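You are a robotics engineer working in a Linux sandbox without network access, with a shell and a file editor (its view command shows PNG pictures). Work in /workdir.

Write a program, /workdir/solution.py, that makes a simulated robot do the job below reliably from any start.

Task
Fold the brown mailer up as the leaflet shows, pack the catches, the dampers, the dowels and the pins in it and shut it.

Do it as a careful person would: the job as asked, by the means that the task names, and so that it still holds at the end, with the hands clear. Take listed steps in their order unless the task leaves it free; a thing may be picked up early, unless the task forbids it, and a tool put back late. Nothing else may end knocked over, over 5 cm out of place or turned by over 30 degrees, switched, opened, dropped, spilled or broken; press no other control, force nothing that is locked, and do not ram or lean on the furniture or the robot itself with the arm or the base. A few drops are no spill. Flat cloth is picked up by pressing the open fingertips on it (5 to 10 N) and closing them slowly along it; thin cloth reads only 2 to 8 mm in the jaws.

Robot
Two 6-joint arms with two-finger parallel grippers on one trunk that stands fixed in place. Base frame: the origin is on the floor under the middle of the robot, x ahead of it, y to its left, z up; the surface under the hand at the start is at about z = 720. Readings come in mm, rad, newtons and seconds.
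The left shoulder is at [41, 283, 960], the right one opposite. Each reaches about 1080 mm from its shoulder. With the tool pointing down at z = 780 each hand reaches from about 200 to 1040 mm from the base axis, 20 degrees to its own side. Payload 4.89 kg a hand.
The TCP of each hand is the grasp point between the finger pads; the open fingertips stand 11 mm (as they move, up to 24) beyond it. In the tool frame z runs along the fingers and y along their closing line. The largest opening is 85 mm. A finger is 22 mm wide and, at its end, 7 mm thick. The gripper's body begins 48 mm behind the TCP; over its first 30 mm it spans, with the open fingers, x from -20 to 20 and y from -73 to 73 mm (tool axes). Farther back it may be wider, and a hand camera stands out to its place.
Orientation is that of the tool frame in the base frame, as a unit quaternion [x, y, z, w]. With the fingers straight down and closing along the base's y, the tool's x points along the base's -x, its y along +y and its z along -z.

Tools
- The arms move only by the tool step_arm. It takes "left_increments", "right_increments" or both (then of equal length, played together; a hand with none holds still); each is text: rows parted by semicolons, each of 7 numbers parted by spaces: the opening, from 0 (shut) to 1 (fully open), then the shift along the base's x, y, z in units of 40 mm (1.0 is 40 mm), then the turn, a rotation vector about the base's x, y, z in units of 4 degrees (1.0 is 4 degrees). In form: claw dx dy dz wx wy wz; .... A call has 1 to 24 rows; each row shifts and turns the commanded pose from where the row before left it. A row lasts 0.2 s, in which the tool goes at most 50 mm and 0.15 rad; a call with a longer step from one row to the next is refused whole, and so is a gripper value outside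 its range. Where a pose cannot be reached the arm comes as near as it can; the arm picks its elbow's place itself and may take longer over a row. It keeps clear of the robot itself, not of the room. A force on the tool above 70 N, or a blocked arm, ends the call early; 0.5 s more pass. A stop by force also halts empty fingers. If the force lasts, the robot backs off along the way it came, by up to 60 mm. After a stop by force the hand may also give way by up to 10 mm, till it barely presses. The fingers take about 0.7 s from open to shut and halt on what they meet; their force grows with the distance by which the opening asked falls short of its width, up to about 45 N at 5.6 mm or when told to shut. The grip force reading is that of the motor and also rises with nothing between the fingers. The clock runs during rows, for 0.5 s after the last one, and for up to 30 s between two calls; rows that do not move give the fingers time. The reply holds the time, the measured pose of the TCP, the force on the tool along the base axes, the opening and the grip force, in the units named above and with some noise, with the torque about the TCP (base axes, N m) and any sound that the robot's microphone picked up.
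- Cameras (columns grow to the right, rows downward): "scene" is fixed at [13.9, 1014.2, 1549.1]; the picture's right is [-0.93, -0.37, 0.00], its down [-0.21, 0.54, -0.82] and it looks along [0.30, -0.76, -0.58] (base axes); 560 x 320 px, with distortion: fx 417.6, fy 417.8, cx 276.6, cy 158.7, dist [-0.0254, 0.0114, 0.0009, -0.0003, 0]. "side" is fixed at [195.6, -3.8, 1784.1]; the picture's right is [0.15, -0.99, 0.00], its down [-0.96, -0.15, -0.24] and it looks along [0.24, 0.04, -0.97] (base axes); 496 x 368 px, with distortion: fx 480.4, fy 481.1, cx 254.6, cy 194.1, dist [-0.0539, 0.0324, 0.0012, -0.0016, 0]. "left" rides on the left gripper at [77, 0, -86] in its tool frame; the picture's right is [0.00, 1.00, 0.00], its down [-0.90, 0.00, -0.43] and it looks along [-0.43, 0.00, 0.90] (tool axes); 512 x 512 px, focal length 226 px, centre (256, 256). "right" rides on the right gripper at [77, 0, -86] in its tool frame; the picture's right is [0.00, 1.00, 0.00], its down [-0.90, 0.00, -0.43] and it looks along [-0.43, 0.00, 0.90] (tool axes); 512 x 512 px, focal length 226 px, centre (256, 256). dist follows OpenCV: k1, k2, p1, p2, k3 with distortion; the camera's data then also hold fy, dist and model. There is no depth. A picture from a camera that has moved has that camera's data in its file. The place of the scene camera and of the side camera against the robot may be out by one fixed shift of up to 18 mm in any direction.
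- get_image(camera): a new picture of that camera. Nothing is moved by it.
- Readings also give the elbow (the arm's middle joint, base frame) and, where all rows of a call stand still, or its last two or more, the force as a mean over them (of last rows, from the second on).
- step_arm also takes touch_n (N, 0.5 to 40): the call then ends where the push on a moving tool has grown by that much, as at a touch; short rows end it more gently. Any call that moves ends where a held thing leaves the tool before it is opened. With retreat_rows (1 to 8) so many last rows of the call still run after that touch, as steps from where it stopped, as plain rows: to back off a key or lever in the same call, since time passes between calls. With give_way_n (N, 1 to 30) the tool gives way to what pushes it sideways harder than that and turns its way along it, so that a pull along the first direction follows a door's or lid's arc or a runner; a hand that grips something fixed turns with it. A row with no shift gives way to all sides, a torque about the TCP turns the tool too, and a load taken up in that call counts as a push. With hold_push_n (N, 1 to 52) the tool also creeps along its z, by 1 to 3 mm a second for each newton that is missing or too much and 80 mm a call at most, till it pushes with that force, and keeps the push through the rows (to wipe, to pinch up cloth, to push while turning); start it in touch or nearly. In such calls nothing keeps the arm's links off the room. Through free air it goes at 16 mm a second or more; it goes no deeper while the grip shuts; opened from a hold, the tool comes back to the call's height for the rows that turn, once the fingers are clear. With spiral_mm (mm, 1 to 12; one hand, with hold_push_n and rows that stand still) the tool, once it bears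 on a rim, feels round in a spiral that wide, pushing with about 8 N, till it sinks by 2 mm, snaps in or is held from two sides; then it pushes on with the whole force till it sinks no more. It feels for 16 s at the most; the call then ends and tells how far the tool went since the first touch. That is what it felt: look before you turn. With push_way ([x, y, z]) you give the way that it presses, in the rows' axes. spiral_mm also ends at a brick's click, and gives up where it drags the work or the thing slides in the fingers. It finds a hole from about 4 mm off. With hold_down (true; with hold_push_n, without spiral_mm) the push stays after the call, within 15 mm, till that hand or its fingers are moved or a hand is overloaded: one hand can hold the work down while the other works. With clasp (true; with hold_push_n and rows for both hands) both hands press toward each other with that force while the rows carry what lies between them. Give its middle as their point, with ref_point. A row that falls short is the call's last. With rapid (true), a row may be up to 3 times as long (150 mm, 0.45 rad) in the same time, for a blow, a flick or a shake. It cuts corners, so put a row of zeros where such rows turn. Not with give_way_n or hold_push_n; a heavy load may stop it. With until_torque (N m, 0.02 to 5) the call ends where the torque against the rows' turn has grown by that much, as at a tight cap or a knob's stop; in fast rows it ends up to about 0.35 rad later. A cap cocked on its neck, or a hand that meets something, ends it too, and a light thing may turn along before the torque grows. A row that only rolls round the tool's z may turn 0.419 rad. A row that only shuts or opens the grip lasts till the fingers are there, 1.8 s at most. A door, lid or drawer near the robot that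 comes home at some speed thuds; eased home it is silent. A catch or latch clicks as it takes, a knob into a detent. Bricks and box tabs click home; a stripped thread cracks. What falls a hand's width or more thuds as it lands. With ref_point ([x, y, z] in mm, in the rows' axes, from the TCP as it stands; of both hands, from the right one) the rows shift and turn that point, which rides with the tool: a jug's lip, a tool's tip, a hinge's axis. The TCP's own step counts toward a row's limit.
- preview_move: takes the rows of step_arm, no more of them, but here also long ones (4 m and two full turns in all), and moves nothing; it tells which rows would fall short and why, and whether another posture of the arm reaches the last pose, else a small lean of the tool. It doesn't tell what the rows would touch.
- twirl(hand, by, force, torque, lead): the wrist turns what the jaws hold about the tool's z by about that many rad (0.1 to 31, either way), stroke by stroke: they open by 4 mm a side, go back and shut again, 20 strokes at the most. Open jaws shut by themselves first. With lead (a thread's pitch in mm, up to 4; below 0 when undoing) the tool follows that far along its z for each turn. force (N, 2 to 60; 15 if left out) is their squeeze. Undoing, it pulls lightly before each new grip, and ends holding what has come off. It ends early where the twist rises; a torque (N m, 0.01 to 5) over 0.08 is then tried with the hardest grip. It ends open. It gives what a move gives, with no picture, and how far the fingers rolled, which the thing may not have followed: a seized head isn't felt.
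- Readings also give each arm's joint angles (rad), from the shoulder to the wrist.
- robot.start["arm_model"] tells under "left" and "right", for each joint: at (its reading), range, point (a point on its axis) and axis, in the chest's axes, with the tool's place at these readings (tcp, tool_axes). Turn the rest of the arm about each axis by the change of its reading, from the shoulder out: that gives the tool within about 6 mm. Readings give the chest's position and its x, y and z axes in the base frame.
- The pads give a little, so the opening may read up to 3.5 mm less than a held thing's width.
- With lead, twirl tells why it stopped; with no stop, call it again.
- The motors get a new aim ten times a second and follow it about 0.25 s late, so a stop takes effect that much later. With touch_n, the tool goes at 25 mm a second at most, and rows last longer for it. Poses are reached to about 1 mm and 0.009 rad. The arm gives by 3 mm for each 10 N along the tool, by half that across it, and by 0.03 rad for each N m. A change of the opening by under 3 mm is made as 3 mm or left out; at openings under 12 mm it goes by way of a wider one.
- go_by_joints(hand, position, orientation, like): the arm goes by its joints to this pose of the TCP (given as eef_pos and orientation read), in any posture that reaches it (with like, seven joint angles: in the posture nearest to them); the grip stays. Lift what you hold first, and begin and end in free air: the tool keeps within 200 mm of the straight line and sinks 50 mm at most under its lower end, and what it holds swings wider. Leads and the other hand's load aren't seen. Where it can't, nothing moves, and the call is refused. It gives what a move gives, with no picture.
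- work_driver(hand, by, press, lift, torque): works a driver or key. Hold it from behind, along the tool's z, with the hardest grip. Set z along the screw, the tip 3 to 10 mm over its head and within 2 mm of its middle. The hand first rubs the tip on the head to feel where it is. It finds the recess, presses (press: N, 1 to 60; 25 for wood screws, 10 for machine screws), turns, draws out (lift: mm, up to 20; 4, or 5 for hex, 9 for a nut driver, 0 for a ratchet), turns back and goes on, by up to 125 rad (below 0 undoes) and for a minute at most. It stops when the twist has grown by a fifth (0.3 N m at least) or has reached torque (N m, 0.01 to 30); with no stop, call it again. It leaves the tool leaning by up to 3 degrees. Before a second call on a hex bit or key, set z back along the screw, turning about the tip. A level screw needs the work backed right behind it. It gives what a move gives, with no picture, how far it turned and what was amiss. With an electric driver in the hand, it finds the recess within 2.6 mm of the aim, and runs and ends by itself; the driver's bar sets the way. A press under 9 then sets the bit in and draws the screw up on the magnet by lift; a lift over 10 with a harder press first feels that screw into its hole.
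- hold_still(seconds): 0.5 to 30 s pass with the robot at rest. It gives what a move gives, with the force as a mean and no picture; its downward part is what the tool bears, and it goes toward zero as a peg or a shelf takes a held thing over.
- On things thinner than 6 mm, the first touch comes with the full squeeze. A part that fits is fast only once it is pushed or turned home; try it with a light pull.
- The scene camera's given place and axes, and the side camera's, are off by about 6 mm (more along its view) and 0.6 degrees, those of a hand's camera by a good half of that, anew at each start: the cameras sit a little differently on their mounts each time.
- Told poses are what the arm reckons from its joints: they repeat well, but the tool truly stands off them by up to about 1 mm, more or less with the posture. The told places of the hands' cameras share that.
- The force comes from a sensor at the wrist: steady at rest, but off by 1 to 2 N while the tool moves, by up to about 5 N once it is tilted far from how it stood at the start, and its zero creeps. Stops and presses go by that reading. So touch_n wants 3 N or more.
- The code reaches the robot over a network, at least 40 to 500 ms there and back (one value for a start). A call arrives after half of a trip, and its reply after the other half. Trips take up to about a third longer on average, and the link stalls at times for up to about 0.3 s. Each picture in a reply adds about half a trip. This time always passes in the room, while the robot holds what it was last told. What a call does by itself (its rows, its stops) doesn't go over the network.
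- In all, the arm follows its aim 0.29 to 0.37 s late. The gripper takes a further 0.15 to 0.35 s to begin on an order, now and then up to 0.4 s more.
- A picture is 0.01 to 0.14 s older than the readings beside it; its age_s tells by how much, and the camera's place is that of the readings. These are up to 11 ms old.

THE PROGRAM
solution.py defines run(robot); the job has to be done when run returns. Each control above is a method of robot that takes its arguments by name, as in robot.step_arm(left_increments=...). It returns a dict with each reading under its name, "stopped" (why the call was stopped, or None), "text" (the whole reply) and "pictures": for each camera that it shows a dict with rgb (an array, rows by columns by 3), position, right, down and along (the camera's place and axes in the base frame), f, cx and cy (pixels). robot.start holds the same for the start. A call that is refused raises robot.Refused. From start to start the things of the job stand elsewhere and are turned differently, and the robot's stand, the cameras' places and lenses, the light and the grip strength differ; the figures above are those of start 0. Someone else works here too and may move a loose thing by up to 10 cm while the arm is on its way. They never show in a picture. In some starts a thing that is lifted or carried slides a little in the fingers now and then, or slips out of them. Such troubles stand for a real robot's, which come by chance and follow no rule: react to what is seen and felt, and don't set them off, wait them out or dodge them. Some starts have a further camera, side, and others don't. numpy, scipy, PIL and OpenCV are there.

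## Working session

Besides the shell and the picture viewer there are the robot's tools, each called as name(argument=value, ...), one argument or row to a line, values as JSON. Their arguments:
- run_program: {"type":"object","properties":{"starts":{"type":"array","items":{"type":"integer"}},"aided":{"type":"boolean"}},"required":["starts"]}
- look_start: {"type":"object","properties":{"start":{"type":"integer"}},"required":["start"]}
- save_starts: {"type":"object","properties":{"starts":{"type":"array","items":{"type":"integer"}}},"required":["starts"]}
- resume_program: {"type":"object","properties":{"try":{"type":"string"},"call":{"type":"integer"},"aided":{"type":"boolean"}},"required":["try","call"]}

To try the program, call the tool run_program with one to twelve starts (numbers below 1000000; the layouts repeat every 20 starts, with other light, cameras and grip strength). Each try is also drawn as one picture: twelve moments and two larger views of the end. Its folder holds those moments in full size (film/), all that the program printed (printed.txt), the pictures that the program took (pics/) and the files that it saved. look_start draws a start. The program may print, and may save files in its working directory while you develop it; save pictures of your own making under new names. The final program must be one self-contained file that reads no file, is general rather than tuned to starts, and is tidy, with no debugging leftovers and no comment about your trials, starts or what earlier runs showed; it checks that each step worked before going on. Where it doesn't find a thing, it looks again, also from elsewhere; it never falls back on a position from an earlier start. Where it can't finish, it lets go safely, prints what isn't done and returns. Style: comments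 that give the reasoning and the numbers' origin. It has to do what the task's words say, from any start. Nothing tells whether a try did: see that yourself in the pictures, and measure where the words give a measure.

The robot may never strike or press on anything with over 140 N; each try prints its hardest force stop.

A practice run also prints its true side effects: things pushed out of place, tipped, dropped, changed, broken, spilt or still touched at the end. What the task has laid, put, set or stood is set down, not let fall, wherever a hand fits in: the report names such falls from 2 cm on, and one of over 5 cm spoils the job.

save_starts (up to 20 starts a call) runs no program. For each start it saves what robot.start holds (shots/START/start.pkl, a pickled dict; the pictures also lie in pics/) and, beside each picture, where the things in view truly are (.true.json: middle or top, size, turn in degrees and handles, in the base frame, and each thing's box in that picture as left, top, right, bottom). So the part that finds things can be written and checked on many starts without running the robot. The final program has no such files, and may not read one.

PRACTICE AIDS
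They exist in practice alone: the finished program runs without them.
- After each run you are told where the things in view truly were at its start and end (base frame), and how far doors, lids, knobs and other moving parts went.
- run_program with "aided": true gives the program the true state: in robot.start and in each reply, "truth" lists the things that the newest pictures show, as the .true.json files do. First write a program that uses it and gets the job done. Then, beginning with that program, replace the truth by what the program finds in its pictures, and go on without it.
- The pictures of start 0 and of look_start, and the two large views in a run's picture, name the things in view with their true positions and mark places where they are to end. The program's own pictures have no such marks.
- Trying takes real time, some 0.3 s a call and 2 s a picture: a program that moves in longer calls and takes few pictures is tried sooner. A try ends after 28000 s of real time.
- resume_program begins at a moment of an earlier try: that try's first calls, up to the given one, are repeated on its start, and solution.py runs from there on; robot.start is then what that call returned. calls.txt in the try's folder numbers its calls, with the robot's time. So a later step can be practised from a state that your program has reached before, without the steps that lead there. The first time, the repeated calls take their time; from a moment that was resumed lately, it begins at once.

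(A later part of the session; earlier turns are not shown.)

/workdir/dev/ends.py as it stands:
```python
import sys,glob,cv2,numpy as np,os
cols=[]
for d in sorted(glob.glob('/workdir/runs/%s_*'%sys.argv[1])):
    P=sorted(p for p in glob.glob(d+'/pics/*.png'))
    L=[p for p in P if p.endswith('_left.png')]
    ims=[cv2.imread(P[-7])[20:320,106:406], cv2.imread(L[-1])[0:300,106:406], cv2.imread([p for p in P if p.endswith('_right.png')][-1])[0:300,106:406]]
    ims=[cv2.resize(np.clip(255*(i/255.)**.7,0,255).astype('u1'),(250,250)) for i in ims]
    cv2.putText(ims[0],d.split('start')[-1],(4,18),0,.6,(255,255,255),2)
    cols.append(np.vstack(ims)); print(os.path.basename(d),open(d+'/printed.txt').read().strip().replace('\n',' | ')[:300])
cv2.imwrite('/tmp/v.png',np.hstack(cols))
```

run_program(
  starts=[121,123,124,125,126,129],
)

```text
start 121: the program ran to its end; ended at 696 s after 240 calls; force stops 0; side effects: none; picture: runs/079_start121/film.png
truly, at the start (base frame, mm): brown mailer middle [507.0, -3.0, 721.0], turned -88.0 degrees; catches middle [620.0, 397.0, 729.0], turned 134.0 degrees; brown mailer inside top [511.0, -3.0, 723.0], turned -88.0 degrees; dampers middle [739.0, 194.0, 729.0], turned -147.0 degrees; dowels middle [759.0, -211.0, 729.0], turned 106.0 degrees; pins middle [666.0, -372.0, 729.0], turned 55.0 degrees; brown mailer right inner wall middle [512.0, -190.0, 721.0], turned to 0.0 degrees (shut 90.0, open 0.0); brown mailer right wall top middle [512.0, -159.0, 721.0], turned to 0.0 degrees (shut 90.0, open 0.0); brown mailer right outer wall middle [511.0, -129.0, 721.0], turned to -0.0 degrees (shut 90.0, open 0.0); brown mailer right back ear middle [591.0, -119.0, 721.0], turned to 0.0 degrees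 (shut 90.0, open 0.0); brown mailer left back ear middle [584.0, 118.0, 721.0], turned to 0.0 degrees (shut 90.0, open 0.0); brown mailer left inner wall middle [501.0, 184.0, 721.0], turned to 0.0 degrees (shut 90.0, open 0.0); brown mailer left wall top middle [502.0, 154.0, 721.0], turned to 0.0 degrees (shut 90.0, open 0.0); brown mailer right front ear middle [430.0, -123.0, 721.0], turned to -0.0 degrees (shut 90.0, open 0.0); brown mailer left lid wing middle [666.0, 109.0, 721.0], turned to 0.0 degrees (shut 90.0, open 0.0); brown mailer left outer wall middle [503.0, 123.0, 721.0], turned to -0.0 degrees (shut 90.0, open 0.0)
truly, at the end (base frame, mm): brown mailer middle [498.0, 2.0, 721.0], turned -90.0 degrees; catches middle [478.0, 39.0, 732.0], turned 88.0 degrees; brown mailer inside top [502.0, 2.0, 723.0], turned -90.0 degrees; dampers middle [521.0, 36.0, 732.0], turned -90.0 degrees; dowels middle [478.0, -39.0, 732.0], turned 91.0 degrees; pins middle [523.0, -40.0, 732.0], turned 88.0 degrees; brown mailer right wall top middle [498.0, -93.0, 777.0], turned to 85.8 degrees (shut 90.0, open 0.0); brown mailer left wall top middle [498.0, 97.0, 776.0], turned to 90.6 degrees (shut 90.0, open 0.0); brown mailer right back ear middle [528.0, -93.0, 747.0], turned to 89.5 degrees (shut 90.0, open 0.0); brown mailer left back ear middle [528.0, 97.0, 747.0], turned to 89.5 degrees (shut 90.0, open 0.0); brown mailer right outer wall middle [498.0, -97.0, 749.0], turned to 89.5 degrees (shut 90.0, open 0.0); brown mailer left outer wall middle [498.0, 101.0, 749.0], turned to 89.5 degrees (shut 90.0, open 0.0); brown mailer right lid wing middle [498.0, -84.0, 755.0], turned to 94.3 degrees (shut 90.0, open 0.0); brown mailer right inner wall middle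 [498.0, -89.0, 750.0], turned to 93.4 degrees (shut 90.0, open 0.0); brown mailer left lid wing middle [498.0, 88.0, 755.0], turned to 91.7 degrees (shut 90.0, open 0.0); brown mailer left inner wall middle [498.0, 93.0, 749.0], turned to 88.7 degrees (shut 90.0, open 0.0)
truly, parts that move: brown mailer right inner wall turns from 90 (shut) to 0 (open) degrees: 0 at the start, 0 to 109 on the way, 93.4 at the end; brown mailer right wall top turns from 90 (shut) to 0 (open) degrees: 0 at the start, 0 to 99 on the way, 85.8 at the end; brown mailer right outer wall turns from 90 (shut) to 0 (open) degrees: -0 at the start, -0.2 to 90.5 on the way, 89.5 at the end; brown mailer right back ear turns from 90 (shut) to 0 (open) degrees: 0 at the start, -0.2 to 164.2 on the way, 89.5 at the end; brown mailer left back ear turns from 90 (shut) to 0 (open) degrees: 0 at the start, 0 to 162 on the way, 89.5 at the end; brown mailer left inner wall turns from 90 (shut) to 0 (open) degrees: 0 at the start, 0 to 109.3 on the way, 88.7 at the end; brown mailer left wall top turns from 90 (shut) to 0 (open) degrees: 0 at the start, 0 to 99.2 on the way, 90.6 at the end; brown mailer right front ear turns from 90 (shut) to 0 (open) degrees: -0 at the start, -0.1 to 167.3 on the way, 89.5 at the end
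The mailer is folded, packed and shut.

start 123: the program ran to its end; ended at 217 s after 85 calls; force stops 0; side effects: none; picture: runs/079_start123/film.png
truly, at the start (base frame, mm): brown mailer middle [453.0, -140.0, 721.0], turned -45.0 degrees; catches middle [408.0, 297.0, 729.0], turned -27.0 degrees; brown mailer inside top [455.0, -137.0, 723.0], turned -45.0 degrees; dampers middle [530.0, 266.0, 729.0], turned 44.0 degrees; dowels middle [493.0, -481.0, 729.0], turned -1.0 degrees; pins middle [392.0, -318.0, 729.0], turned -58.0 degrees; brown mailer tuck flap middle [620.0, 29.0, 721.0], turned to -0.0 degrees (shut 90.0, open 0.0); brown mailer left lid wing middle [491.0, 51.0, 721.0], turned to 0.0 degrees (shut 90.0, open 0.0); brown mailer lid middle [567.0, -25.0, 721.0], turned to -0.0 degrees (shut 90.0, open 0.0); brown mailer left back ear middle [425.0, 1.0, 721.0], turned to 0.0 degrees (shut 90.0, open 0.0); brown mailer back wall middle [510.0, -82.0, 721.0], turned to -0.0 degrees (shut 90.0, open 0.0); brown mailer right lid wing middle [643.0, -100.0, 721.0], turned to 0.0 degrees (shut 90.0, open 0.0); brown mailer right inner wall middle [585.0, -272.0, 721.0], turned to 0.0 degrees (shut 90.0, open 0.0); brown mailer right back ear middle [593.0, -166.0, 721.0], turned to 0.0 degrees (shut 90.0, open 0.0); brown mailer left outer wall middle [363.0, -51.0, 721.0], turned to -0.0 degrees (shut 90.0, open 0.0); brown mailer right wall top middle [564.0, -250.0, 721.0], turned to 0.0 degrees (shut 90.0, open 0.0)
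truly, at the end (base frame, mm): brown mailer middle [453.0, -140.0, 721.0], turned -45.0 degrees; catches middle [456.0, 407.0, 729.0], turned -90.0 degrees; brown mailer inside top [455.0, -137.0, 723.0], turned -45.0 degrees; dampers middle [576.0, 328.0, 729.0], turned 90.0 degrees; dowels middle [493.0, -481.0, 729.0], turned -1.0 degrees; pins middle [539.0, -383.0, 729.0], turned -86.0 degrees; brown mailer left wall top middle [341.0, -29.0, 721.0], turned to 0.0 degrees (shut 90.0, open 0.0); brown mailer right wall top middle [564.0, -250.0, 721.0], turned to 0.0 degrees (shut 90.0, open 0.0); brown mailer left inner wall middle [320.0, -8.0, 721.0], turned to 0.0 degrees (shut 90.0, open 0.0); brown mailer right inner wall middle [585.0, -272.0, 721.0], turned to 0.0 degrees (shut 90.0, open 0.0); brown mailer right back ear middle [593.0, -166.0, 721.0], turned to 0.0 degrees (shut 90.0, open 0.0); brown mailer left front ear middle [312.0, -113.0, 721.0], turned to -0.0 degrees (shut 90.0, open 0.0); brown mailer right outer wall middle [542.0, -229.0, 721.0], turned to -0.0 degrees (shut 90.0, open 0.0); brown mailer left outer wall middle [363.0, -51.0, 721.0], turned to -0.0 degrees (shut 90.0, open 0.0); brown mailer right lid wing middle [643.0, -100.0, 721.0], turned to 0.0 degrees (shut 90.0, open 0.0); mailer leaflet middle [849.0, -164.0, 853.0], turned -94.0 degrees
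truly, parts that move: brown mailer tuck flap turns from 90 (shut) to 0 (open) degrees: -0 at the start, -0 to -0 on the way, -0 at the end; brown mailer left lid wing turns from 90 (shut) to 0 (open) degrees: 0 at the start, 0 to 0 on the way, 0 at the end; brown mailer lid turns from 90 (shut) to 0 (open) degrees: -0 at the start, -0 to -0 on the way, -0 at the end; brown mailer left back ear turns from 90 (shut) to 0 (open) degrees: 0 at the start, 0 to 0 on the way, 0 at the end; brown mailer back wall turns from 90 (shut) to 0 (open) degrees: -0 at the start, -0 to -0 on the way, -0 at the end; brown mailer right lid wing turns from 90 (shut) to 0 (open) degrees: 0 at the start, 0 to 0 on the way, 0 at the end; brown mailer right inner wall turns from 90 (shut) to 0 (open) degrees: 0 at the start, 0 to 0 on the way, 0 at the end; brown mailer right back ear turns from 90 (shut) to 0 (open) degrees: 0 at the start, 0 to 0 on the way, 0 at the end
laying the blank ready: a pose was out of reach
laying the blank ready: a pose was out of reach
laying the blank ready: a pose was out of reach
laying the blank ready: a pose was out of reach
laying the blank ready: a pose was out of reach
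Not done: laying the blank ready, raising the back and front walls, folding the left ears, folding the right ears, raising the right side, raising the left side, locking the right side, locking the left side, packing the catches, packing the dampers, packing the dowels, packing the pins, folding the wings and the flap, shutting the lid

start 124: the program ran to its end; ended at 782 s after 281 calls; force stops 0; side effects: none; picture: runs/079_start124/film.png
truly, at the start (base frame, mm): brown mailer middle [511.0, -73.0, 721.0], turned -80.0 degrees; catches middle [450.0, 235.0, 729.0], turned 142.0 degrees; brown mailer inside top [515.0, -72.0, 723.0], turned -80.0 degrees; dampers middle [744.0, 174.0, 729.0], turned -170.0 degrees; dowels middle [652.0, -251.0, 729.0], turned 2.0 degrees; pins middle [537.0, -405.0, 729.0], turned 90.0 degrees; brown mailer left inner wall middle [479.0, 112.0, 721.0], turned to 0.0 degrees (shut 90.0, open 0.0); brown mailer left back ear middle [570.0, 58.0, 721.0], turned to 0.0 degrees (shut 90.0, open 0.0); brown mailer right inner wall middle [544.0, -257.0, 721.0], turned to 0.0 degrees (shut 90.0, open 0.0); brown mailer left lid wing middle [653.0, 61.0, 721.0], turned to 0.0 degrees (shut 90.0, open 0.0); brown mailer right wall top middle [539.0, -227.0, 721.0], turned to 0.0 degrees (shut 90.0, open 0.0); brown mailer left wall top middle [484.0, 82.0, 721.0], turned to 0.0 degrees (shut 90.0, open 0.0); brown mailer right outer wall middle [533.0, -197.0, 721.0], turned to -0.0 degrees (shut 90.0, open 0.0); brown mailer left outer wall middle [490.0, 51.0, 721.0], turned to -0.0 degrees (shut 90.0, open 0.0); brown mailer right back ear middle [611.0, -175.0, 721.0], turned to 0.0 degrees (shut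 90.0, open 0.0); brown mailer right front ear middle [453.0, -203.0, 721.0], turned to -0.0 degrees (shut 90.0, open 0.0)
truly, at the end (base frame, mm): brown mailer middle [506.0, -1.0, 721.0], turned -90.0 degrees; catches middle [486.0, 35.0, 732.0], turned 90.0 degrees; brown mailer inside top [510.0, -1.0, 723.0], turned -90.0 degrees; dampers middle [530.0, 33.0, 732.0], turned -90.0 degrees; dowels middle [486.0, -40.0, 732.0], turned 88.0 degrees; pins middle [529.0, -42.0, 732.0], turned 90.0 degrees; brown mailer right wall top middle [506.0, -96.0, 777.0], turned to 88.9 degrees (shut 90.0, open 0.0); brown mailer left wall top middle [506.0, 94.0, 777.0], turned to 88.0 degrees (shut 90.0, open 0.0); brown mailer right back ear middle [536.0, -96.0, 747.0], turned to 89.5 degrees (shut 90.0, open 0.0); brown mailer left back ear middle [536.0, 94.0, 747.0], turned to 89.5 degrees (shut 90.0, open 0.0); brown mailer right outer wall middle [506.0, -100.0, 749.0], turned to 89.5 degrees (shut 90.0, open 0.0); brown mailer right lid wing middle [506.0, -87.0, 755.0], turned to 94.3 degrees (shut 90.0, open 0.0); brown mailer right inner wall middle [506.0, -92.0, 750.0], turned to 90.4 degrees (shut 90.0, open 0.0); brown mailer left outer wall middle [506.0, 97.0, 749.0], turned to 89.5 degrees (shut 90.0, open 0.0); brown mailer left lid wing middle [506.0, 85.0, 755.0], turned to 92.9 degrees (shut 90.0, open 0.0); brown mailer left inner wall middle [506.0, 90.0, 750.0], turned to 91.3 degrees (shut 90.0, open 0.0)
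truly, parts that move: brown mailer left inner wall turns from 90 (shut) to 0 (open) degrees: 0 at the start, 0 to 106.2 on the way, 91.3 at the end; brown mailer left back ear turns from 90 (shut) to 0 (open) degrees: 0 at the start, 0 to 163.5 on the way, 89.5 at the end; brown mailer right inner wall turns from 90 (shut) to 0 (open) degrees: 0 at the start, 0 to 110.5 on the way, 90.4 at the end; brown mailer left lid wing turns from 90 (shut) to 0 (open) degrees: 0 at the start, 0 to 169.1 on the way, 92.9 at the end; brown mailer right wall top turns from 90 (shut) to 0 (open) degrees: 0 at the start, 0 to 98.5 on the way, 88.9 at the end; brown mailer left wall top turns from 90 (shut) to 0 (open) degrees: 0 at the start, -0.1 to 99.1 on the way, 88 at the end; brown mailer right outer wall turns from 90 (shut) to 0 (open) degrees: -0 at the start, -0.2 to 90.5 on the way, 89.5 at the end; brown mailer left outer wall turns from 90 (shut) to 0 (open) degrees: -0 at the start, -0.2 to 90.5 on the way, 89.5 at the end
The mailer is folded, packed and shut.

start 125: the program ran to its end; ended at 807 s after 315 calls; force stops 0; side effects: none; picture: runs/079_start125/film.png
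truly, at the start (base frame, mm): brown mailer middle [654.0, 48.0, 721.0], turned 173.0 degrees; catches middle [514.0, 342.0, 729.0], turned 33.0 degrees; brown mailer inside top [654.0, 44.0, 723.0], turned 173.0 degrees; dampers middle [523.0, 247.0, 729.0], turned -123.0 degrees; dowels middle [588.0, -362.0, 729.0], turned -138.0 degrees; pins middle [814.0, -279.0, 729.0], turned 78.0 degrees; brown mailer tuck flap middle [625.0, -188.0, 721.0], turned to -0.0 degrees (shut 90.0, open 0.0); brown mailer left lid wing middle [741.0, -126.0, 721.0], turned to 0.0 degrees (shut 90.0, open 0.0); brown mailer lid middle [634.0, -112.0, 721.0], turned to -0.0 degrees (shut 90.0, open 0.0); brown mailer right front ear middle [547.0, 142.0, 721.0], turned to -0.0 degrees (shut 90.0, open 0.0); brown mailer front wall middle [665.0, 129.0, 721.0], turned to 0.0 degrees (shut 90.0, open 0.0); brown mailer left back ear middle [762.0, -46.0, 721.0], turned to 0.0 degrees (shut 90.0, open 0.0); brown mailer right lid wing middle [528.0, -100.0, 721.0], turned to 0.0 degrees (shut 90.0, open 0.0); brown mailer back wall middle [644.0, -33.0, 721.0], turned to -0.0 degrees (shut 90.0, open 0.0); brown mailer right outer wall middle [529.0, 64.0, 721.0], turned to -0.0 degrees (shut 90.0, open 0.0); brown mailer right wall top middle [499.0, 67.0, 721.0], turned to 0.0 degrees (shut 90.0, open 0.0)
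truly, at the end (base frame, mm): brown mailer middle [555.0, 0.0, 721.0], turned -89.0 degrees; catches middle [533.0, 35.0, 732.0], turned 92.0 degrees; brown mailer inside top [559.0, 0.0, 723.0], turned -89.0 degrees; dampers middle [578.0, 35.0, 732.0], turned -88.0 degrees; dowels middle [535.0, -40.0, 732.0], turned -90.0 degrees; pins middle [579.0, -42.0, 732.0], turned 91.0 degrees; brown mailer right wall top middle [557.0, -96.0, 777.0], turned to 85.7 degrees (shut 90.0, open 0.0); brown mailer left wall top middle [552.0, 95.0, 776.0], turned to 93.3 degrees (shut 90.0, open 0.0); brown mailer right back ear middle [587.0, -95.0, 747.0], turned to 89.5 degrees (shut 90.0, open 0.0); brown mailer left back ear middle [582.0, 95.0, 747.0], turned to 89.5 degrees (shut 90.0, open 0.0); brown mailer right outer wall middle [557.0, -99.0, 749.0], turned to 89.5 degrees (shut 90.0, open 0.0); brown mailer left outer wall middle [552.0, 98.0, 749.0], turned to 89.5 degrees (shut 90.0, open 0.0); brown mailer right lid wing middle [557.0, -87.0, 755.0], turned to 92.7 degrees (shut 90.0, open 0.0); brown mailer right inner wall middle [557.0, -92.0, 750.0], turned to 93.6 degrees (shut 90.0, open 0.0); brown mailer left lid wing middle [553.0, 85.0, 755.0], turned to 93.5 degrees (shut 90.0, open 0.0); brown mailer left inner wall middle [553.0, 91.0, 749.0], turned to 85.9 degrees (shut 90.0, open 0.0)
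truly, parts that move: brown mailer tuck flap turns from 90 (shut) to 0 (open) degrees: -0 at the start, -1.4 to 113.7 on the way, 88.8 at the end; brown mailer left lid wing turns from 90 (shut) to 0 (open) degrees: 0 at the start, 0 to 170 on the way, 93.5 at the end; brown mailer lid turns from 90 (shut) to 0 (open) degrees: -0 at the start, -1.5 to 90.7 on the way, 90.7 at the end; brown mailer right front ear turns from 90 (shut) to 0 (open) degrees: -0 at the start, -0.3 to 163.5 on the way, 89.5 at the end; brown mailer front wall turns from 90 (shut) to 0 (open) degrees: 0 at the start, -0.2 to 93.8 on the way, 89.1 at the end; brown mailer left back ear turns from 90 (shut) to 0 (open) degrees: 0 at the start, 0 to 165 on the way, 89.5 at the end; brown mailer right lid wing turns from 90 (shut) to 0 (open) degrees: 0 at the start, 0 to 172 on the way, 92.7 at the end; brown mailer back wall turns from 90 (shut) to 0 (open) degrees: -0 at the start, -0 to 134.6 on the way, 91.3 at the end
packing the dampers: lost the dampers
packing the pins: lost the pins
The mailer is folded, packed and shut.

start 126: the program ran to its end; ended at 709 s after 266 calls; force stops 0; side effects: none; picture: runs/079_start126/film.png
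truly, at the start (base frame, mm): brown mailer middle [492.0, 56.0, 721.0], turned -60.0 degrees; catches middle [671.0, 322.0, 729.0], turned -42.0 degrees; brown mailer inside top [495.0, 58.0, 723.0], turned -60.0 degrees; dampers middle [467.0, 431.0, 729.0], turned -145.0 degrees; dowels middle [718.0, -94.0, 729.0], turned 144.0 degrees; pins middle [520.0, -360.0, 729.0], turned -131.0 degrees; brown mailer right inner wall middle [584.0, -107.0, 721.0], turned to 0.0 degrees (shut 90.0, open 0.0); brown mailer right wall top middle [569.0, -80.0, 721.0], turned to 0.0 degrees (shut 90.0, open 0.0); brown mailer right outer wall middle [554.0, -53.0, 721.0], turned to -0.0 degrees (shut 90.0, open 0.0); brown mailer right back ear middle [620.0, -7.0, 721.0], turned to 0.0 degrees (shut 90.0, open 0.0); brown mailer right front ear middle [481.0, -86.0, 721.0], turned to -0.0 degrees (shut 90.0, open 0.0); brown mailer right lid wing middle [686.0, 43.0, 721.0], turned to 0.0 degrees (shut 90.0, open 0.0); brown mailer left lid wing middle [580.0, 229.0, 721.0], turned to 0.0 degrees (shut 90.0, open 0.0); brown mailer left back ear middle [503.0, 199.0, 721.0], turned to 0.0 degrees (shut 90.0, open 0.0); brown mailer back wall middle [563.0, 96.0, 721.0], turned to -0.0 degrees (shut 90.0, open 0.0); brown mailer lid middle [632.0, 136.0, 721.0], turned to -0.0 degrees (shut 90.0, open 0.0)
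truly, at the end (base frame, mm): brown mailer middle [485.0, 1.0, 721.0], turned -90.0 degrees; catches middle [467.0, 36.0, 732.0], turned -92.0 degrees; brown mailer inside top [489.0, 1.0, 723.0], turned -90.0 degrees; dampers middle [509.0, 35.0, 732.0], turned -90.0 degrees; dowels middle [466.0, -40.0, 732.0], turned 90.0 degrees; pins middle [508.0, -42.0, 732.0], turned -91.0 degrees; brown mailer left wall top middle [485.0, 97.0, 776.0], turned to 92.7 degrees (shut 90.0, open 0.0); brown mailer right wall top middle [484.0, -94.0, 777.0], turned to 86.2 degrees (shut 90.0, open 0.0); brown mailer left back ear middle [515.0, 96.0, 747.0], turned to 89.5 degrees (shut 90.0, open 0.0); brown mailer right back ear middle [514.0, -94.0, 747.0], turned to 89.5 degrees (shut 90.0, open 0.0); brown mailer left outer wall middle [485.0, 100.0, 749.0], turned to 89.5 degrees (shut 90.0, open 0.0); brown mailer right outer wall middle [484.0, -97.0, 749.0], turned to 89.5 degrees (shut 90.0, open 0.0); brown mailer left lid wing middle [485.0, 88.0, 755.0], turned to 91.0 degrees (shut 90.0, open 0.0); brown mailer right lid wing middle [484.0, -85.0, 755.0], turned to 92.7 degrees (shut 90.0, open 0.0); brown mailer left inner wall middle [485.0, 93.0, 749.0], turned to 86.6 degrees (shut 90.0, open 0.0); brown mailer right inner wall middle [484.0, -90.0, 750.0], turned to 93.0 degrees (shut 90.0, open 0.0)
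truly, parts that move: brown mailer right inner wall turns from 90 (shut) to 0 (open) degrees: 0 at the start, 0 to 108.8 on the way, 93 at the end; brown mailer right wall top turns from 90 (shut) to 0 (open) degrees: 0 at the start, 0 to 97.8 on the way, 86.2 at the end; brown mailer right outer wall turns from 90 (shut) to 0 (open) degrees: -0 at the start, -0.4 to 90.5 on the way, 89.5 at the end; brown mailer right back ear turns from 90 (shut) to 0 (open) degrees: 0 at the start, -0.1 to 162.7 on the way, 89.5 at the end; brown mailer right front ear turns from 90 (shut) to 0 (open) degrees: -0 at the start, -0.4 to 163.8 on the way, 89.5 at the end; brown mailer right lid wing turns from 90 (shut) to 0 (open) degrees: 0 at the start, 0 to 172 on the way, 92.7 at the end; brown mailer left lid wing turns from 90 (shut) to 0 (open) degrees: 0 at the start, 0 to 167.9 on the way, 91 at the end; brown mailer left back ear turns from 90 (shut) to 0 (open) degrees: 0 at the start, 0 to 163.5 on the way, 89.5 at the end
The mailer is folded, packed and shut.

start 129: the program ran to its end; ended at 874 s after 301 calls; force stops 0; side effects: none; picture: runs/079_start129/film.png
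truly, at the start (base frame, mm): brown mailer middle [385.0, -43.0, 721.0], turned -94.0 degrees; catches middle [558.0, 136.0, 729.0], turned 49.0 degrees; brown mailer inside top [389.0, -43.0, 723.0], turned -94.0 degrees; dampers middle [386.0, 232.0, 729.0], turned -114.0 degrees; dowels middle [386.0, -354.0, 729.0], turned -52.0 degrees; pins middle [409.0, -479.0, 729.0], turned -21.0 degrees; brown mailer left lid wing middle [555.0, 52.0, 721.0], turned to 0.0 degrees (shut 90.0, open 0.0); brown mailer left back ear middle [474.0, 69.0, 721.0], turned to 0.0 degrees (shut 90.0, open 0.0); brown mailer left inner wall middle [399.0, 144.0, 721.0], turned to 0.0 degrees (shut 90.0, open 0.0); brown mailer left wall top middle [397.0, 113.0, 721.0], turned to 0.0 degrees (shut 90.0, open 0.0); brown mailer left outer wall middle [395.0, 83.0, 721.0], turned to -0.0 degrees (shut 90.0, open 0.0); mailer leaflet middle [770.0, -78.0, 853.0], turned -94.0 degrees; brown mailer lid middle [546.0, -55.0, 721.0], turned to -0.0 degrees (shut 90.0, open 0.0); brown mailer back wall middle [467.0, -49.0, 721.0], turned to -0.0 degrees (shut 90.0, open 0.0); brown mailer tuck flap middle [622.0, -60.0, 721.0], turned to -0.0 degrees (shut 90.0, open 0.0); brown mailer left front ear middle [314.0, 81.0, 721.0], turned to -0.0 degrees (shut 90.0, open 0.0)
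truly, at the end (base frame, mm): brown mailer middle [488.0, 81.0, 721.0], turned -89.0 degrees; catches middle [474.0, 115.0, 732.0], turned 88.0 degrees; brown mailer inside top [492.0, 81.0, 723.0], turned -89.0 degrees; dampers middle [513.0, 115.0, 732.0], turned -91.0 degrees; dowels middle [469.0, 40.0, 732.0], turned -90.0 degrees; pins middle [514.0, 39.0, 732.0], turned -88.0 degrees; brown mailer right wall top middle [489.0, -15.0, 777.0], turned to 86.7 degrees (shut 90.0, open 0.0); brown mailer left wall top middle [487.0, 176.0, 777.0], turned to 88.0 degrees (shut 90.0, open 0.0); brown mailer right back ear middle [519.0, -14.0, 747.0], turned to 89.5 degrees (shut 90.0, open 0.0); brown mailer left back ear middle [517.0, 176.0, 747.0], turned to 89.5 degrees (shut 90.0, open 0.0); brown mailer right outer wall middle [489.0, -18.0, 749.0], turned to 89.5 degrees (shut 90.0, open 0.0); brown mailer right lid wing middle [489.0, -5.0, 755.0], turned to 94.5 degrees (shut 90.0, open 0.0); brown mailer left outer wall middle [487.0, 179.0, 749.0], turned to 89.5 degrees (shut 90.0, open 0.0); brown mailer right inner wall middle [489.0, -11.0, 750.0], turned to 92.6 degrees (shut 90.0, open 0.0); brown mailer left lid wing middle [487.0, 166.0, 755.0], turned to 93.5 degrees (shut 90.0, open 0.0); brown mailer left inner wall middle [487.0, 172.0, 750.0], turned to 91.3 degrees (shut 90.0, open 0.0)
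truly, parts that move: brown mailer left lid wing turns from 90 (shut) to 0 (open) degrees: 0 at the start, 0 to 168 on the way, 93.5 at the end; brown mailer left back ear turns from 90 (shut) to 0 (open) degrees: 0 at the start, 0 to 164.5 on the way, 89.5 at the end; brown mailer left inner wall turns from 90 (shut) to 0 (open) degrees: 0 at the start, 0 to 108.3 on the way, 91.3 at the end; brown mailer left wall top turns from 90 (shut) to 0 (open) degrees: 0 at the start, 0 to 99.3 on the way, 88 at the end; brown mailer left outer wall turns from 90 (shut) to 0 (open) degrees: -0 at the start, -0.1 to 90.5 on the way, 89.5 at the end; brown mailer lid turns from 90 (shut) to 0 (open) degrees: -0 at the start, -1.6 to 90.5 on the way, 90.5 at the end; brown mailer back wall turns from 90 (shut) to 0 (open) degrees: -0 at the start, -0 to 134.5 on the way, 91.3 at the end; brown mailer tuck flap turns from 90 (shut) to 0 (open) degrees: -0 at the start, -2.2 to 114.5 on the way, 89.1 at the end
packing the dowels: lost the dowels
The mailer is folded, packed and shut.
```

```bash
cd /workdir; cat src/c_lay.py; ls runs/079_start123; cut -c1-260 runs/079_start123/calls.txt | tail -50
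```

```text
# ---------------------------------------------------------------- the scene, and laying the blank ready

HULL = flat(cv2.convexHull(np.vstack(MAILER.outlines(dict(x=0, y=0, yaw=0)))[:, :2].astype('f4'))[:, 0])
HUB = vec(0, 45, 0)           # the middle of the smallest circle round the blank
WALL = 58                     # the height of the finished walls
PLACE = dict(x=8, y=8, yaw=4)  # how far the mailer is expected to have crept between two looks


def distances(places, outlines):
    """How far each place lies outside the nearest of these outlines."""
    outlines = [outline[:, :2].astype('f4') for outline in outlines]
    return vec(*(min(-cv2.pointPolygonTest(outline, (x, y), True) for outline in outlines) for x, y in places))


class Scene:
    """What is known of the table, the mailer and the cartons."""

    def __init__(self, robot):
        self.rig = Rig(robot)
        self.left, self.right = self.hands = self.rig.hands
        self.cartons = make_cartons()
        self.state = self.table = self.bench = self.stand = self.holder = None

    @property
    def box(self): return Frame.of(self.state)

    @property
    def stands(self): return bool(self.state) and self.state.get('back', 0) > 50

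    @staticmethod
    def rise(hand, speed=220):
        """Go straight up, over everything: the upright lid is 215 high, and the leaflet 265."""
        hand.point = vec(*END)
        return hand.by(BASE, (0, 0, max(0, 290 - hand.aim(BASE)[2])), speed=speed)

    def overlook(self, x, y, turn, lean=0, z=320):
        """Pictures from high above, with the cameras turned outward by this much."""
        for hand in self.hands:
            s = hand.side
            self.rise(hand).to(BASE, (x, -s * y, z), 180 + s * turn, (0, -s * lean), 85, END, 220).wait()
        self.rig.run()
        return self.rig.shoot()

    def survey(self):
        """Find everything. The blank also serves to calibrate the cameras, seen with them turned three ways."""
        shots = []
        for x, y in ((0, 0), (-60, 90), (70, -40)):
            shots += self.overlook(450 + x, 220 + y, 0) + self.overlook(560 + x, 190 + y, -90, 20, 300)
            shots += self.overlook(640 + x, 220 + y, 90)
            state = search_mailer(shots[-6:], dict(x=540, y=0, yaw=0), 260, 180)
            self.state, tally = fit(MAILER, state, PLACE, shots, [s.card for s in shots], (12, 7, 4, 3, 3), calibrate=1)
            self.table = Table(shots)
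            missing = [c.name for c in self.cartons if not c.find(shots, self.table.places(6))]
            missing += ['mailer'] * (agreement(tally) < .7) + ['leaflet'] * (not self.table.found)
            trace(self, 'survey', tally, shots); print(self.left.mount, self.right.mount, self.table.front, self.table.left, self.table.right, vec(*self.table.dbg[1].values()), missing)  #D
            if not missing:
                return self.choose_bench()
        raise Snag('cannot find the ' + ', '.join(missing))

    def choose_bench(self):
        """The blank is folded between the arms, lid away from the robot, its front edge 25 mm onto the table.

        Low, leaning hands clear the chest from x = 275 on (the floor's middle at 384), and easily from 470 on."""
        nearest = max(self.table.front + 134, 384)

        def cost(place):
            x, y = place
            gap = self.table.gap(Frame(x, y, -90).out(HULL)).min()
            return 5 * max(0, 16 - gap) + .1 * abs(y) + .3 * abs(x - max(nearest, 470))

        x, y = min(lattice(nearest, nearest + 50, -80, 80, 5), key=cost)
        # With its walls up the mailer needs less room, and stands as near to the easy distance as the table allows.
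        self.bench, self.stand = Frame(x, y, -90), Frame(max(self.table.front + 85, 470), 0, -90)
        print('bench', x, y, self.table.gap(self.bench.out(HULL)).min())  #D

    def review(self):
        """Find the flat blank and the cartons anew: any of them may have been moved."""
        shots = []
        for x, y, turn in ((190, 250, 90), (130, 220, 0), (330, 330, 90)):
            shots += self.overlook(max(self.table.front + x, 450), y, turn)
            state = search_mailer(shots, self.state, 140, 60)
            state, tally = fit(MAILER, state, PLACE, shots, [s.card for s in shots])
            missing = [c.name for c in self.cartons if not c.find(shots, self.table.places(6))]
            trace(self, 'review', tally, shots, state)  #D
            if agreement(tally) > .7:
                self.state = state
                if not missing:
                    return
        raise Snag('cannot find the ' + ', '.join(missing or ['mailer']))

    # ------------------------------------------------------------ cartons

    def hand_for(self, place): return self.left if place[1] > self.bench.origin[1] else self.right

    @staticmethod
    def hand_balls(frame, lean, place):
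        """Middles and radii that cover the open hand at a carton, leaning toward its camera."""
        R = frame.R @ attitude(-90, 0, -lean)
        return [np.array(part) for part in zip(*balls(sum(hand_rods(85), []), frame.out(place) - 16 * R[:, 2], R))]

    def clears_mailer(self, hand_balls):
        """The standing mailer counts as two blocks: the tray, and the lid with its wings and some room behind."""
        middles, radii = hand_balls
        points = self.box.into(middles)
        return not self.stands or all(
            (np.linalg.norm(points - np.clip(points, low, high), axis=1) > radii).all()
            for low, high in (((-102, -58, 0), (102, 58, 60)), ((-137, 48, 55), (137, 90, 220))))

    def fits(self, hand, frame, lean, place=(0, 0, 8)):
        """Can the open hand stand at a carton like this, clear of the leaflet, the mailer and the robot itself?"""
        middles, radii = hand_balls = self.hand_balls(frame, lean, place)
        return (hand.can_reach(frame.out(place), frame.R @ attitude(-90, 0, -lean))
                and (self.table.gap(middles) > radii).all() and self.clears_mailer(hand_balls))

    @staticmethod
    def grip_frame(carton):
        """The carton's frame, turned so that a hand with spin -90 has its camera on the robot's side."""
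        return Frame(carton.state['x'], carton.state['y'], 180 + carton.state['yaw'] % 180)

    def base_at(self, carton):
        """What a carton at its place would lie on: the table, the mailer's floor or the top of a side wall."""
        x, y, _ = np.abs(self.box.into(carton.frame.origin))
        return 0 if not self.stands or x > 104 or y > 56 else BOARD if x < 85 else WALL

    def hover(self, carton):
        """Bring a hand's camera straight above a carton, where its coloured sides don't show."""
        frame, box = self.grip_frame(carton), self.box
        # The camera stands 77 mm beside the tool's axis and 110 mm back, so a lean of 15 degrees moves it by 30.
        if self.base_at(carton):
            hand = min(self.hands, key=lambda hand: math.hypot(*hand.aim(box)[:2]))
            place = box.into(frame.origin)[0] - hand.side * 77, -30, 130
            return self.travel(hand, box, place, -90 + 90 * hand.side, (0, 0), 0).settle()
        hand = self.hand_for(frame.origin)
        views = [(y, z, lean) for z in (130, 250)
                 for y, lean in ((77, 0), (47, -15), (17, -30), (107, 15), (30, 0), (30, 15), (0, 25), (-30, 15))]
        y, z, lean = next(((y, z, lean) for y, z, lean in views if self.fits(hand, frame, lean, (0, y, z))), views[-1])
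        return self.travel(hand, frame, (0, y, z), -90, (0, -lean), 85).settle()

    def spot(self, carton):
        """Look at a carton, and from farther off if it has gone, till it is seen lying where it was thought to be."""
        def seen(shots, places, base=0):
            # The labels of cartons that are packed already must not be taken for this one's.
            outside = places[(np.abs(self.box.into(flat(places))[:, :2]) > (110, 70)).any(1) | (not self.stands)]
            return not base and carton.find(shots, outside) or carton.find_by_colour(shots, places, self.state, base)

        places = self.table.places(5)
        places = places[self.table.gap(flat(places) + BASE.origin) > 0]
        for _ in range(5):
            before, base, hand = carton.frame.origin, self.base_at(carton), self.hover(carton)
            if not seen(self.rig.shoot(hand), places[np.linalg.norm(places - before[:2], axis=1) < 160], base):
                x = max(self.table.front + 150, 450)
                need(any(seen(self.overlook(x, y, turn), places) for y, turn in ((300, 90), (330, 0), (180, 0))),
                     'cannot find the ' + carton.name)
            elif math.dist(before, carton.frame.origin) < 20 and base == self.base_at(carton):
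                trace_carton(self, carton)  #D
                return hand
            trace_carton(self, carton, 'rough')  #D
        raise Snag('the %s will not lie still' % carton.name)

    def travel(self, hand, frame, place, spin, lean, w, point=END):
        """Go to a place; over everything, unless it is near."""
        hand.point = vec(*END)
        here, there = hand.aim(BASE), BASE.into(frame.out(place))
        if math.dist(here[:2], there[:2]) > 130:
            self.rise(hand)
            R = frame.R @ attitude(spin, *lean)
            top = next((z for z in range(290, 150, -20) if hand.can_reach(frame.out((*place[:2], z)), R)), 150)
            hand.to(frame, (*place[:2], top), spin, lean, w, speed=220)
        return hand.to(frame, place, spin, lean, w, point)

    def take(self, hand, carton, lean):
        """Grip a carton by its ends, and lift it over the others. Where it could meet something, the hand feels."""
        frame, z = self.grip_frame(carton), carton.grip
        above, w = (max(z + 20, WALL + 12), carton.span + 10) if carton.base else (z + 20, min(carton.span + 20, 85))
        hand.to(frame, (0, 0, above + 32), -90, (0, -lean), w, (0, 0, reach(carton.span)))
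        hand.to(frame, (0, 0, above), speed=80).settle()
        hand.to(frame, (0, 0, z), speed=15).wait().run(touch_n=8)
        if hand.at(frame)[2] < z + 2:
            # 6 mm short of the width gives the full squeeze.
            hand.wait(5, carton.span - 7).run()
            print('grip', carton.name, hand.width, self.rig.last[hand.name + '_grasp_force'])  #D
            if self.holds(hand, carton):
                hand.to(frame, (0, 0, z + 28), speed=60)
                return True
            hand.wait(4, w).settle()
        hand.to(frame, (0, 0, above + 72))
        return False

    @staticmethod
    def holds(hand, carton):
        """The pads give, so the opening may read up to 3.5 mm less than the carton's length."""
        return abs(hand.width - carton.span) < 3.6

    def carry(self, hand, carton):
        """Run the path with a carton in the hand, and tell whether it is still there. A lost one is expected below."""
        try:
            hand.wait().run(carrying=True)
        except Snag:
            if self.holds(hand, carton) and 'left the tool' not in str(self.rig.last['stopped']):
                raise
        carton.state = Frame(*hand.at(BASE)[:2], hand.angles[0] + 90).state
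        if self.holds(hand, carton):
            return True
        hand.by(BASE, (0, 0, 70)).run()
        return False

    def keep_free(self, path):
        """Outlines that the blank sweeps on its way, and those in which the hands work low or round the upright lid."""
        outlines = [frame.out(HULL) for frame in path]
        # The blank goes 74 mm toward the robot while its back wall is folded.
        outlines += [self.bench.out(HULL), self.bench.out(HULL - (0, 74, 0)), self.stand.out(HULL)]
        beside = rectangle(-340, 340, -70, 40)
        behind = [(-255, 0), (255, 0), (255, 110), (190, 175), (-190, 175), (-255, 110)]
        return outlines + [self.stand.out(flat(beside)), self.stand.out(flat(behind))]

    def in_the_way(self, carton, outlines):
        """Does it lie in one of these outlines, or where the leaning hand couldn't take it for packing?"""
        frame = self.grip_frame(carton)
        # No carton reaches farther than 40 mm from its middle.
        return (distances([frame.origin[:2]], outlines)[0] < 50
                or not self.fits(self.hand_for(frame.origin), frame, 15))

    def park(self, carton, outlines):
        """Set a carton down on the nearest free place from which it can be packed."""
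        hand = self.spot(carton)
        start = self.grip_frame(carton)
        lean = next((lean for lean in (0, 15, -15, -30) if self.fits(hand, start, lean)), 0)
        places = self.table.places(20, 75)
        for other in self.cartons:
            if other is not carton:
                places = places[np.linalg.norm(places - other.frame.origin[:2], axis=1) > 110]
        places = sorted(places[distances(places, outlines) > 65], key=lambda place: math.dist(place, start.origin[:2]))
        goals = (Frame(x, y, -90) for x, y in places if self.hand_for((x, y)) is hand)
        goal = next((goal for goal in goals if self.table.gap(np.linspace(start.origin, goal.origin, 9)[2:]).min() > 70
                     and all(self.fits(hand, goal, angle) for angle in (lean, 20))), None)
        need(goal, 'no free place for the ' + carton.name)
        print('park', carton.name, start.origin[:2], goal.origin[:2], lean)  #D
        if self.take(hand, carton, lean) and self.carry(hand.to(goal, (0, 0, 36), -90, (0, -lean)), carton):
            hand.to(goal, (0, 0, 18), speed=40).run(carrying=True)
            hand.to(goal, (0, 0, 7.5), speed=10).wait().run(touch_n=6)
            hand.wait(4, min(carton.length + 16, 85)).settle().by(BASE, (0, 0, 80))

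    # ------------------------------------------------------------ sliding the blank

    def plan_slide(self):
        """Frames that take the blank to the bench, drawn toward the robot wherever the leaflet is in the way."""
        start, goal = self.box, self.bench
        turn, shift = wrap(goal.yaw - start.yaw), goal.out(HUB) - start.out(HUB)
        n = math.ceil(max(abs(turn) / 3, np.linalg.norm(shift) / 10))
        gap = min(14, *(self.table.gap(frame.out(HULL)).min() - 1 for frame in (start, goal)))

        def frame(k, pull):
            yaw = start.yaw + turn * k / n
            return Frame(*(start.out(HUB) + shift * k / n - turn_z(yaw) @ HUB)[:2] - (pull, 0), yaw)

        pulls = [next(pull for pull in range(0, 400, 2) if self.table.gap(frame(k, pull).out(HULL)).min() >= gap)
                 for k in range(n + 1)]
        return [frame(k, pull) for k, pull in enumerate(pulls)]

    @staticmethod
    def nook(hand, cage, play, z=0):
        """The arguments of Hand.to that stand one finger in the corner between an ear and a side.

        The hands take opposite corners. A finger's sloping back would ride up on the board, so its pad faces the side,
        and a lean lifts the other finger."""
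        (u, v), spin, w = -hand.side * vec(*cage[:2]), cage[2], 50
        place = u * (144.5 + 11 + play), v * (55.5 + BALL + play), BALL + z
        return place, spin, (0, 8 * v), w, (0, -v * cos(spin) * (w / 2 + BALL), reach(w) - BALL)

    def stroke(self, path, cage):
        """The part of the path that the hands can do in this cage, uncrossed and with the wrists within 135 degrees."""
        spin = (cage[2] + path[0].yaw) % 360 - 180
        for k, frame in enumerate(path):
            nooks = [self.nook(hand, cage, 7) for hand in self.hands]
            left, right = tips = [frame.out(nook[0]) for nook in nooks]
            reached = all(hand.can_reach(tip, frame.R @ attitude(cage[2], *nook[2]))
                          for hand, tip, nook in zip(self.hands, tips, nooks))
            if not reached or left[1] - right[1] < 110 or abs(spin + frame.yaw - path[0].yaw) > 135:
                return path[:k]
        return path

    def slide(self, path):
        """Cage the blank between two fingertips, with play so that it isn't squeezed, and move it along."""
        # Of equally good cages, the one whose pads push in the sense of the turn is best.
        cage = max(((u, v, spin) for u in (1, -1) for v in (1, -1) for spin in (0, 180)),
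                   key=lambda cage: (len(self.stroke(path, cage)), -cage[0] * cage[1] * (path[-1].yaw - path[0].yaw)))
        path = self.stroke(path, cage)
        print('stroke', cage, len(path), path and vec(*path[-1].origin[:2], path[-1].yaw))  #D
        need(len(path) > 1, 'cannot get at the blank')

        def both(frame, play, heights, **how):
            for hand, z in zip(self.hands, heights):
                hand.to(frame, *self.nook(hand, cage, play, z), **how)

        start = path[0]
        for hand in self.hands:
            self.travel(hand, start, *self.nook(hand, cage, 7, 70)).wait()
        self.rig.run()
        shots = self.rig.shoot()
        state, tally = fit(MAILER, self.state, PLACE, shots, [s.card for s in shots], calibrate=.3)
        trace(self, 'cage', tally, shots, state)  #D
        if agreement(tally) < .6 or math.dist(Frame.of(state).origin, start.origin) > 8:
            return
        # Feel for the table, unless the finger is beyond its edge: a tip 2 mm too high would pass over the board.
        start = Frame.of(state)
        for z, speed in ((20, 80), (5, 25), (-2, 5)):
            both(start, 7, (z, z), speed=speed)
        self.left.wait(), self.right.rest()
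        heights = [max(hand.at(start)[2] - BALL, -.5) for hand in self.hands]
        print('table', vec(*heights)); self.left.tare(); self.right.tare()  #D
        if max(heights) < 2:
            both(start, 7, heights, steps=1)
            both(start, 1.5, heights, steps=2)
            for before, frame in zip(path, path[1:]):
                both(frame, 1.5, heights, steps=math.ceil(math.dist(before.origin, frame.origin) / 14))
            self.left.wait(); self.right.rest(); rep(self.left, frame); rep(self.right, frame)  #D
            both(path[-1], 6, heights, steps=3)
            self.state.update(path[-1].state)
        for hand in self.hands:
            hand.by(BASE, (0, 0, 40), speed=80)
        self.rig.run()

    def lay_out(self):
        """Bring the blank to the bench, and first the cartons out of its way."""
        for _ in range(12):                                   # a half turn takes several strokes
            ready = math.dist(self.box.origin, self.bench.origin) < 8 and abs(wrap(self.box.yaw + 90)) < 4
            path = [self.box] if ready else self.plan_slide()
            outlines = self.keep_free(path)
            blocking = [carton for carton in self.cartons if self.in_the_way(carton, outlines)]
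            if ready and not blocking:
                return
            # The farthest goes first, and so leaves the nearer places to the others.
            for carton in sorted(blocking, key=lambda carton: -abs(carton.state['y'])):
                self.park(carton, outlines)
            if not blocking:
                self.slide(path)
            self.review()
        raise Snag('the blank does not come to its place')
calls.txt
film
film.png
pics
printed.txt
solution.py
36 83.0 s step_arm
37 88.3 s step_arm
38 88.4 s get_image
39 88.5 s get_image
40 94.7 s step_arm
41 97.4 s step_arm
42 100.0 s step_arm
43 100.9 s step_arm
44 103.4 s step_arm
45 107.1 s step_arm
46 112.7 s step_arm
47 115.6 s step_arm
48 115.7 s get_image
49 115.8 s get_image
50 122.2 s step_arm
51 124.9 s step_arm
52 127.4 s step_arm
53 128.3 s step_arm
54 130.9 s step_arm
55 134.6 s step_arm
56 140.2 s step_arm
57 143.1 s step_arm
58 143.2 s get_image
59 143.4 s get_image
60 149.6 s step_arm
61 152.3 s step_arm
62 154.9 s step_arm
63 155.8 s step_arm
64 158.3 s step_arm
65 162.1 s step_arm
66 167.6 s step_arm
67 170.5 s step_arm
68 170.6 s get_image
69 170.8 s get_image
70 177.0 s step_arm
71 179.8 s step_arm
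72 182.3 s step_arm
73 183.2 s step_arm
74 185.8 s step_arm
75 189.5 s step_arm
76 195.0 s step_arm
77 198.0 s step_arm
78 198.0 s get_image
79 198.2 s get_image
80 204.5 s step_arm
81 207.2 s step_arm
82 209.7 s step_arm
83 210.7 s step_arm
84 213.2 s step_arm
85 216.9 s step_arm
```

```bash
cd /workdir; rm -f /tmp/v.png; python3 dev/ends.py 079
```

```text
079_start121 The mailer is folded, packed and shut.
079_start123 laying the blank ready: a pose was out of reach | laying the blank ready: a pose was out of reach | laying the blank ready: a pose was out of reach | laying the blank ready: a pose was out of reach | laying the blank ready: a pose was out of reach | Not done: laying the blank ready, raising the back
079_start124 The mailer is folded, packed and shut.
079_start125 packing the dampers: lost the dampers | packing the pins: lost the pins | The mailer is folded, packed and shut.
079_start126 The mailer is folded, packed and shut.
079_start129 packing the dowels: lost the dowels | The mailer is folded, packed and shut.
```

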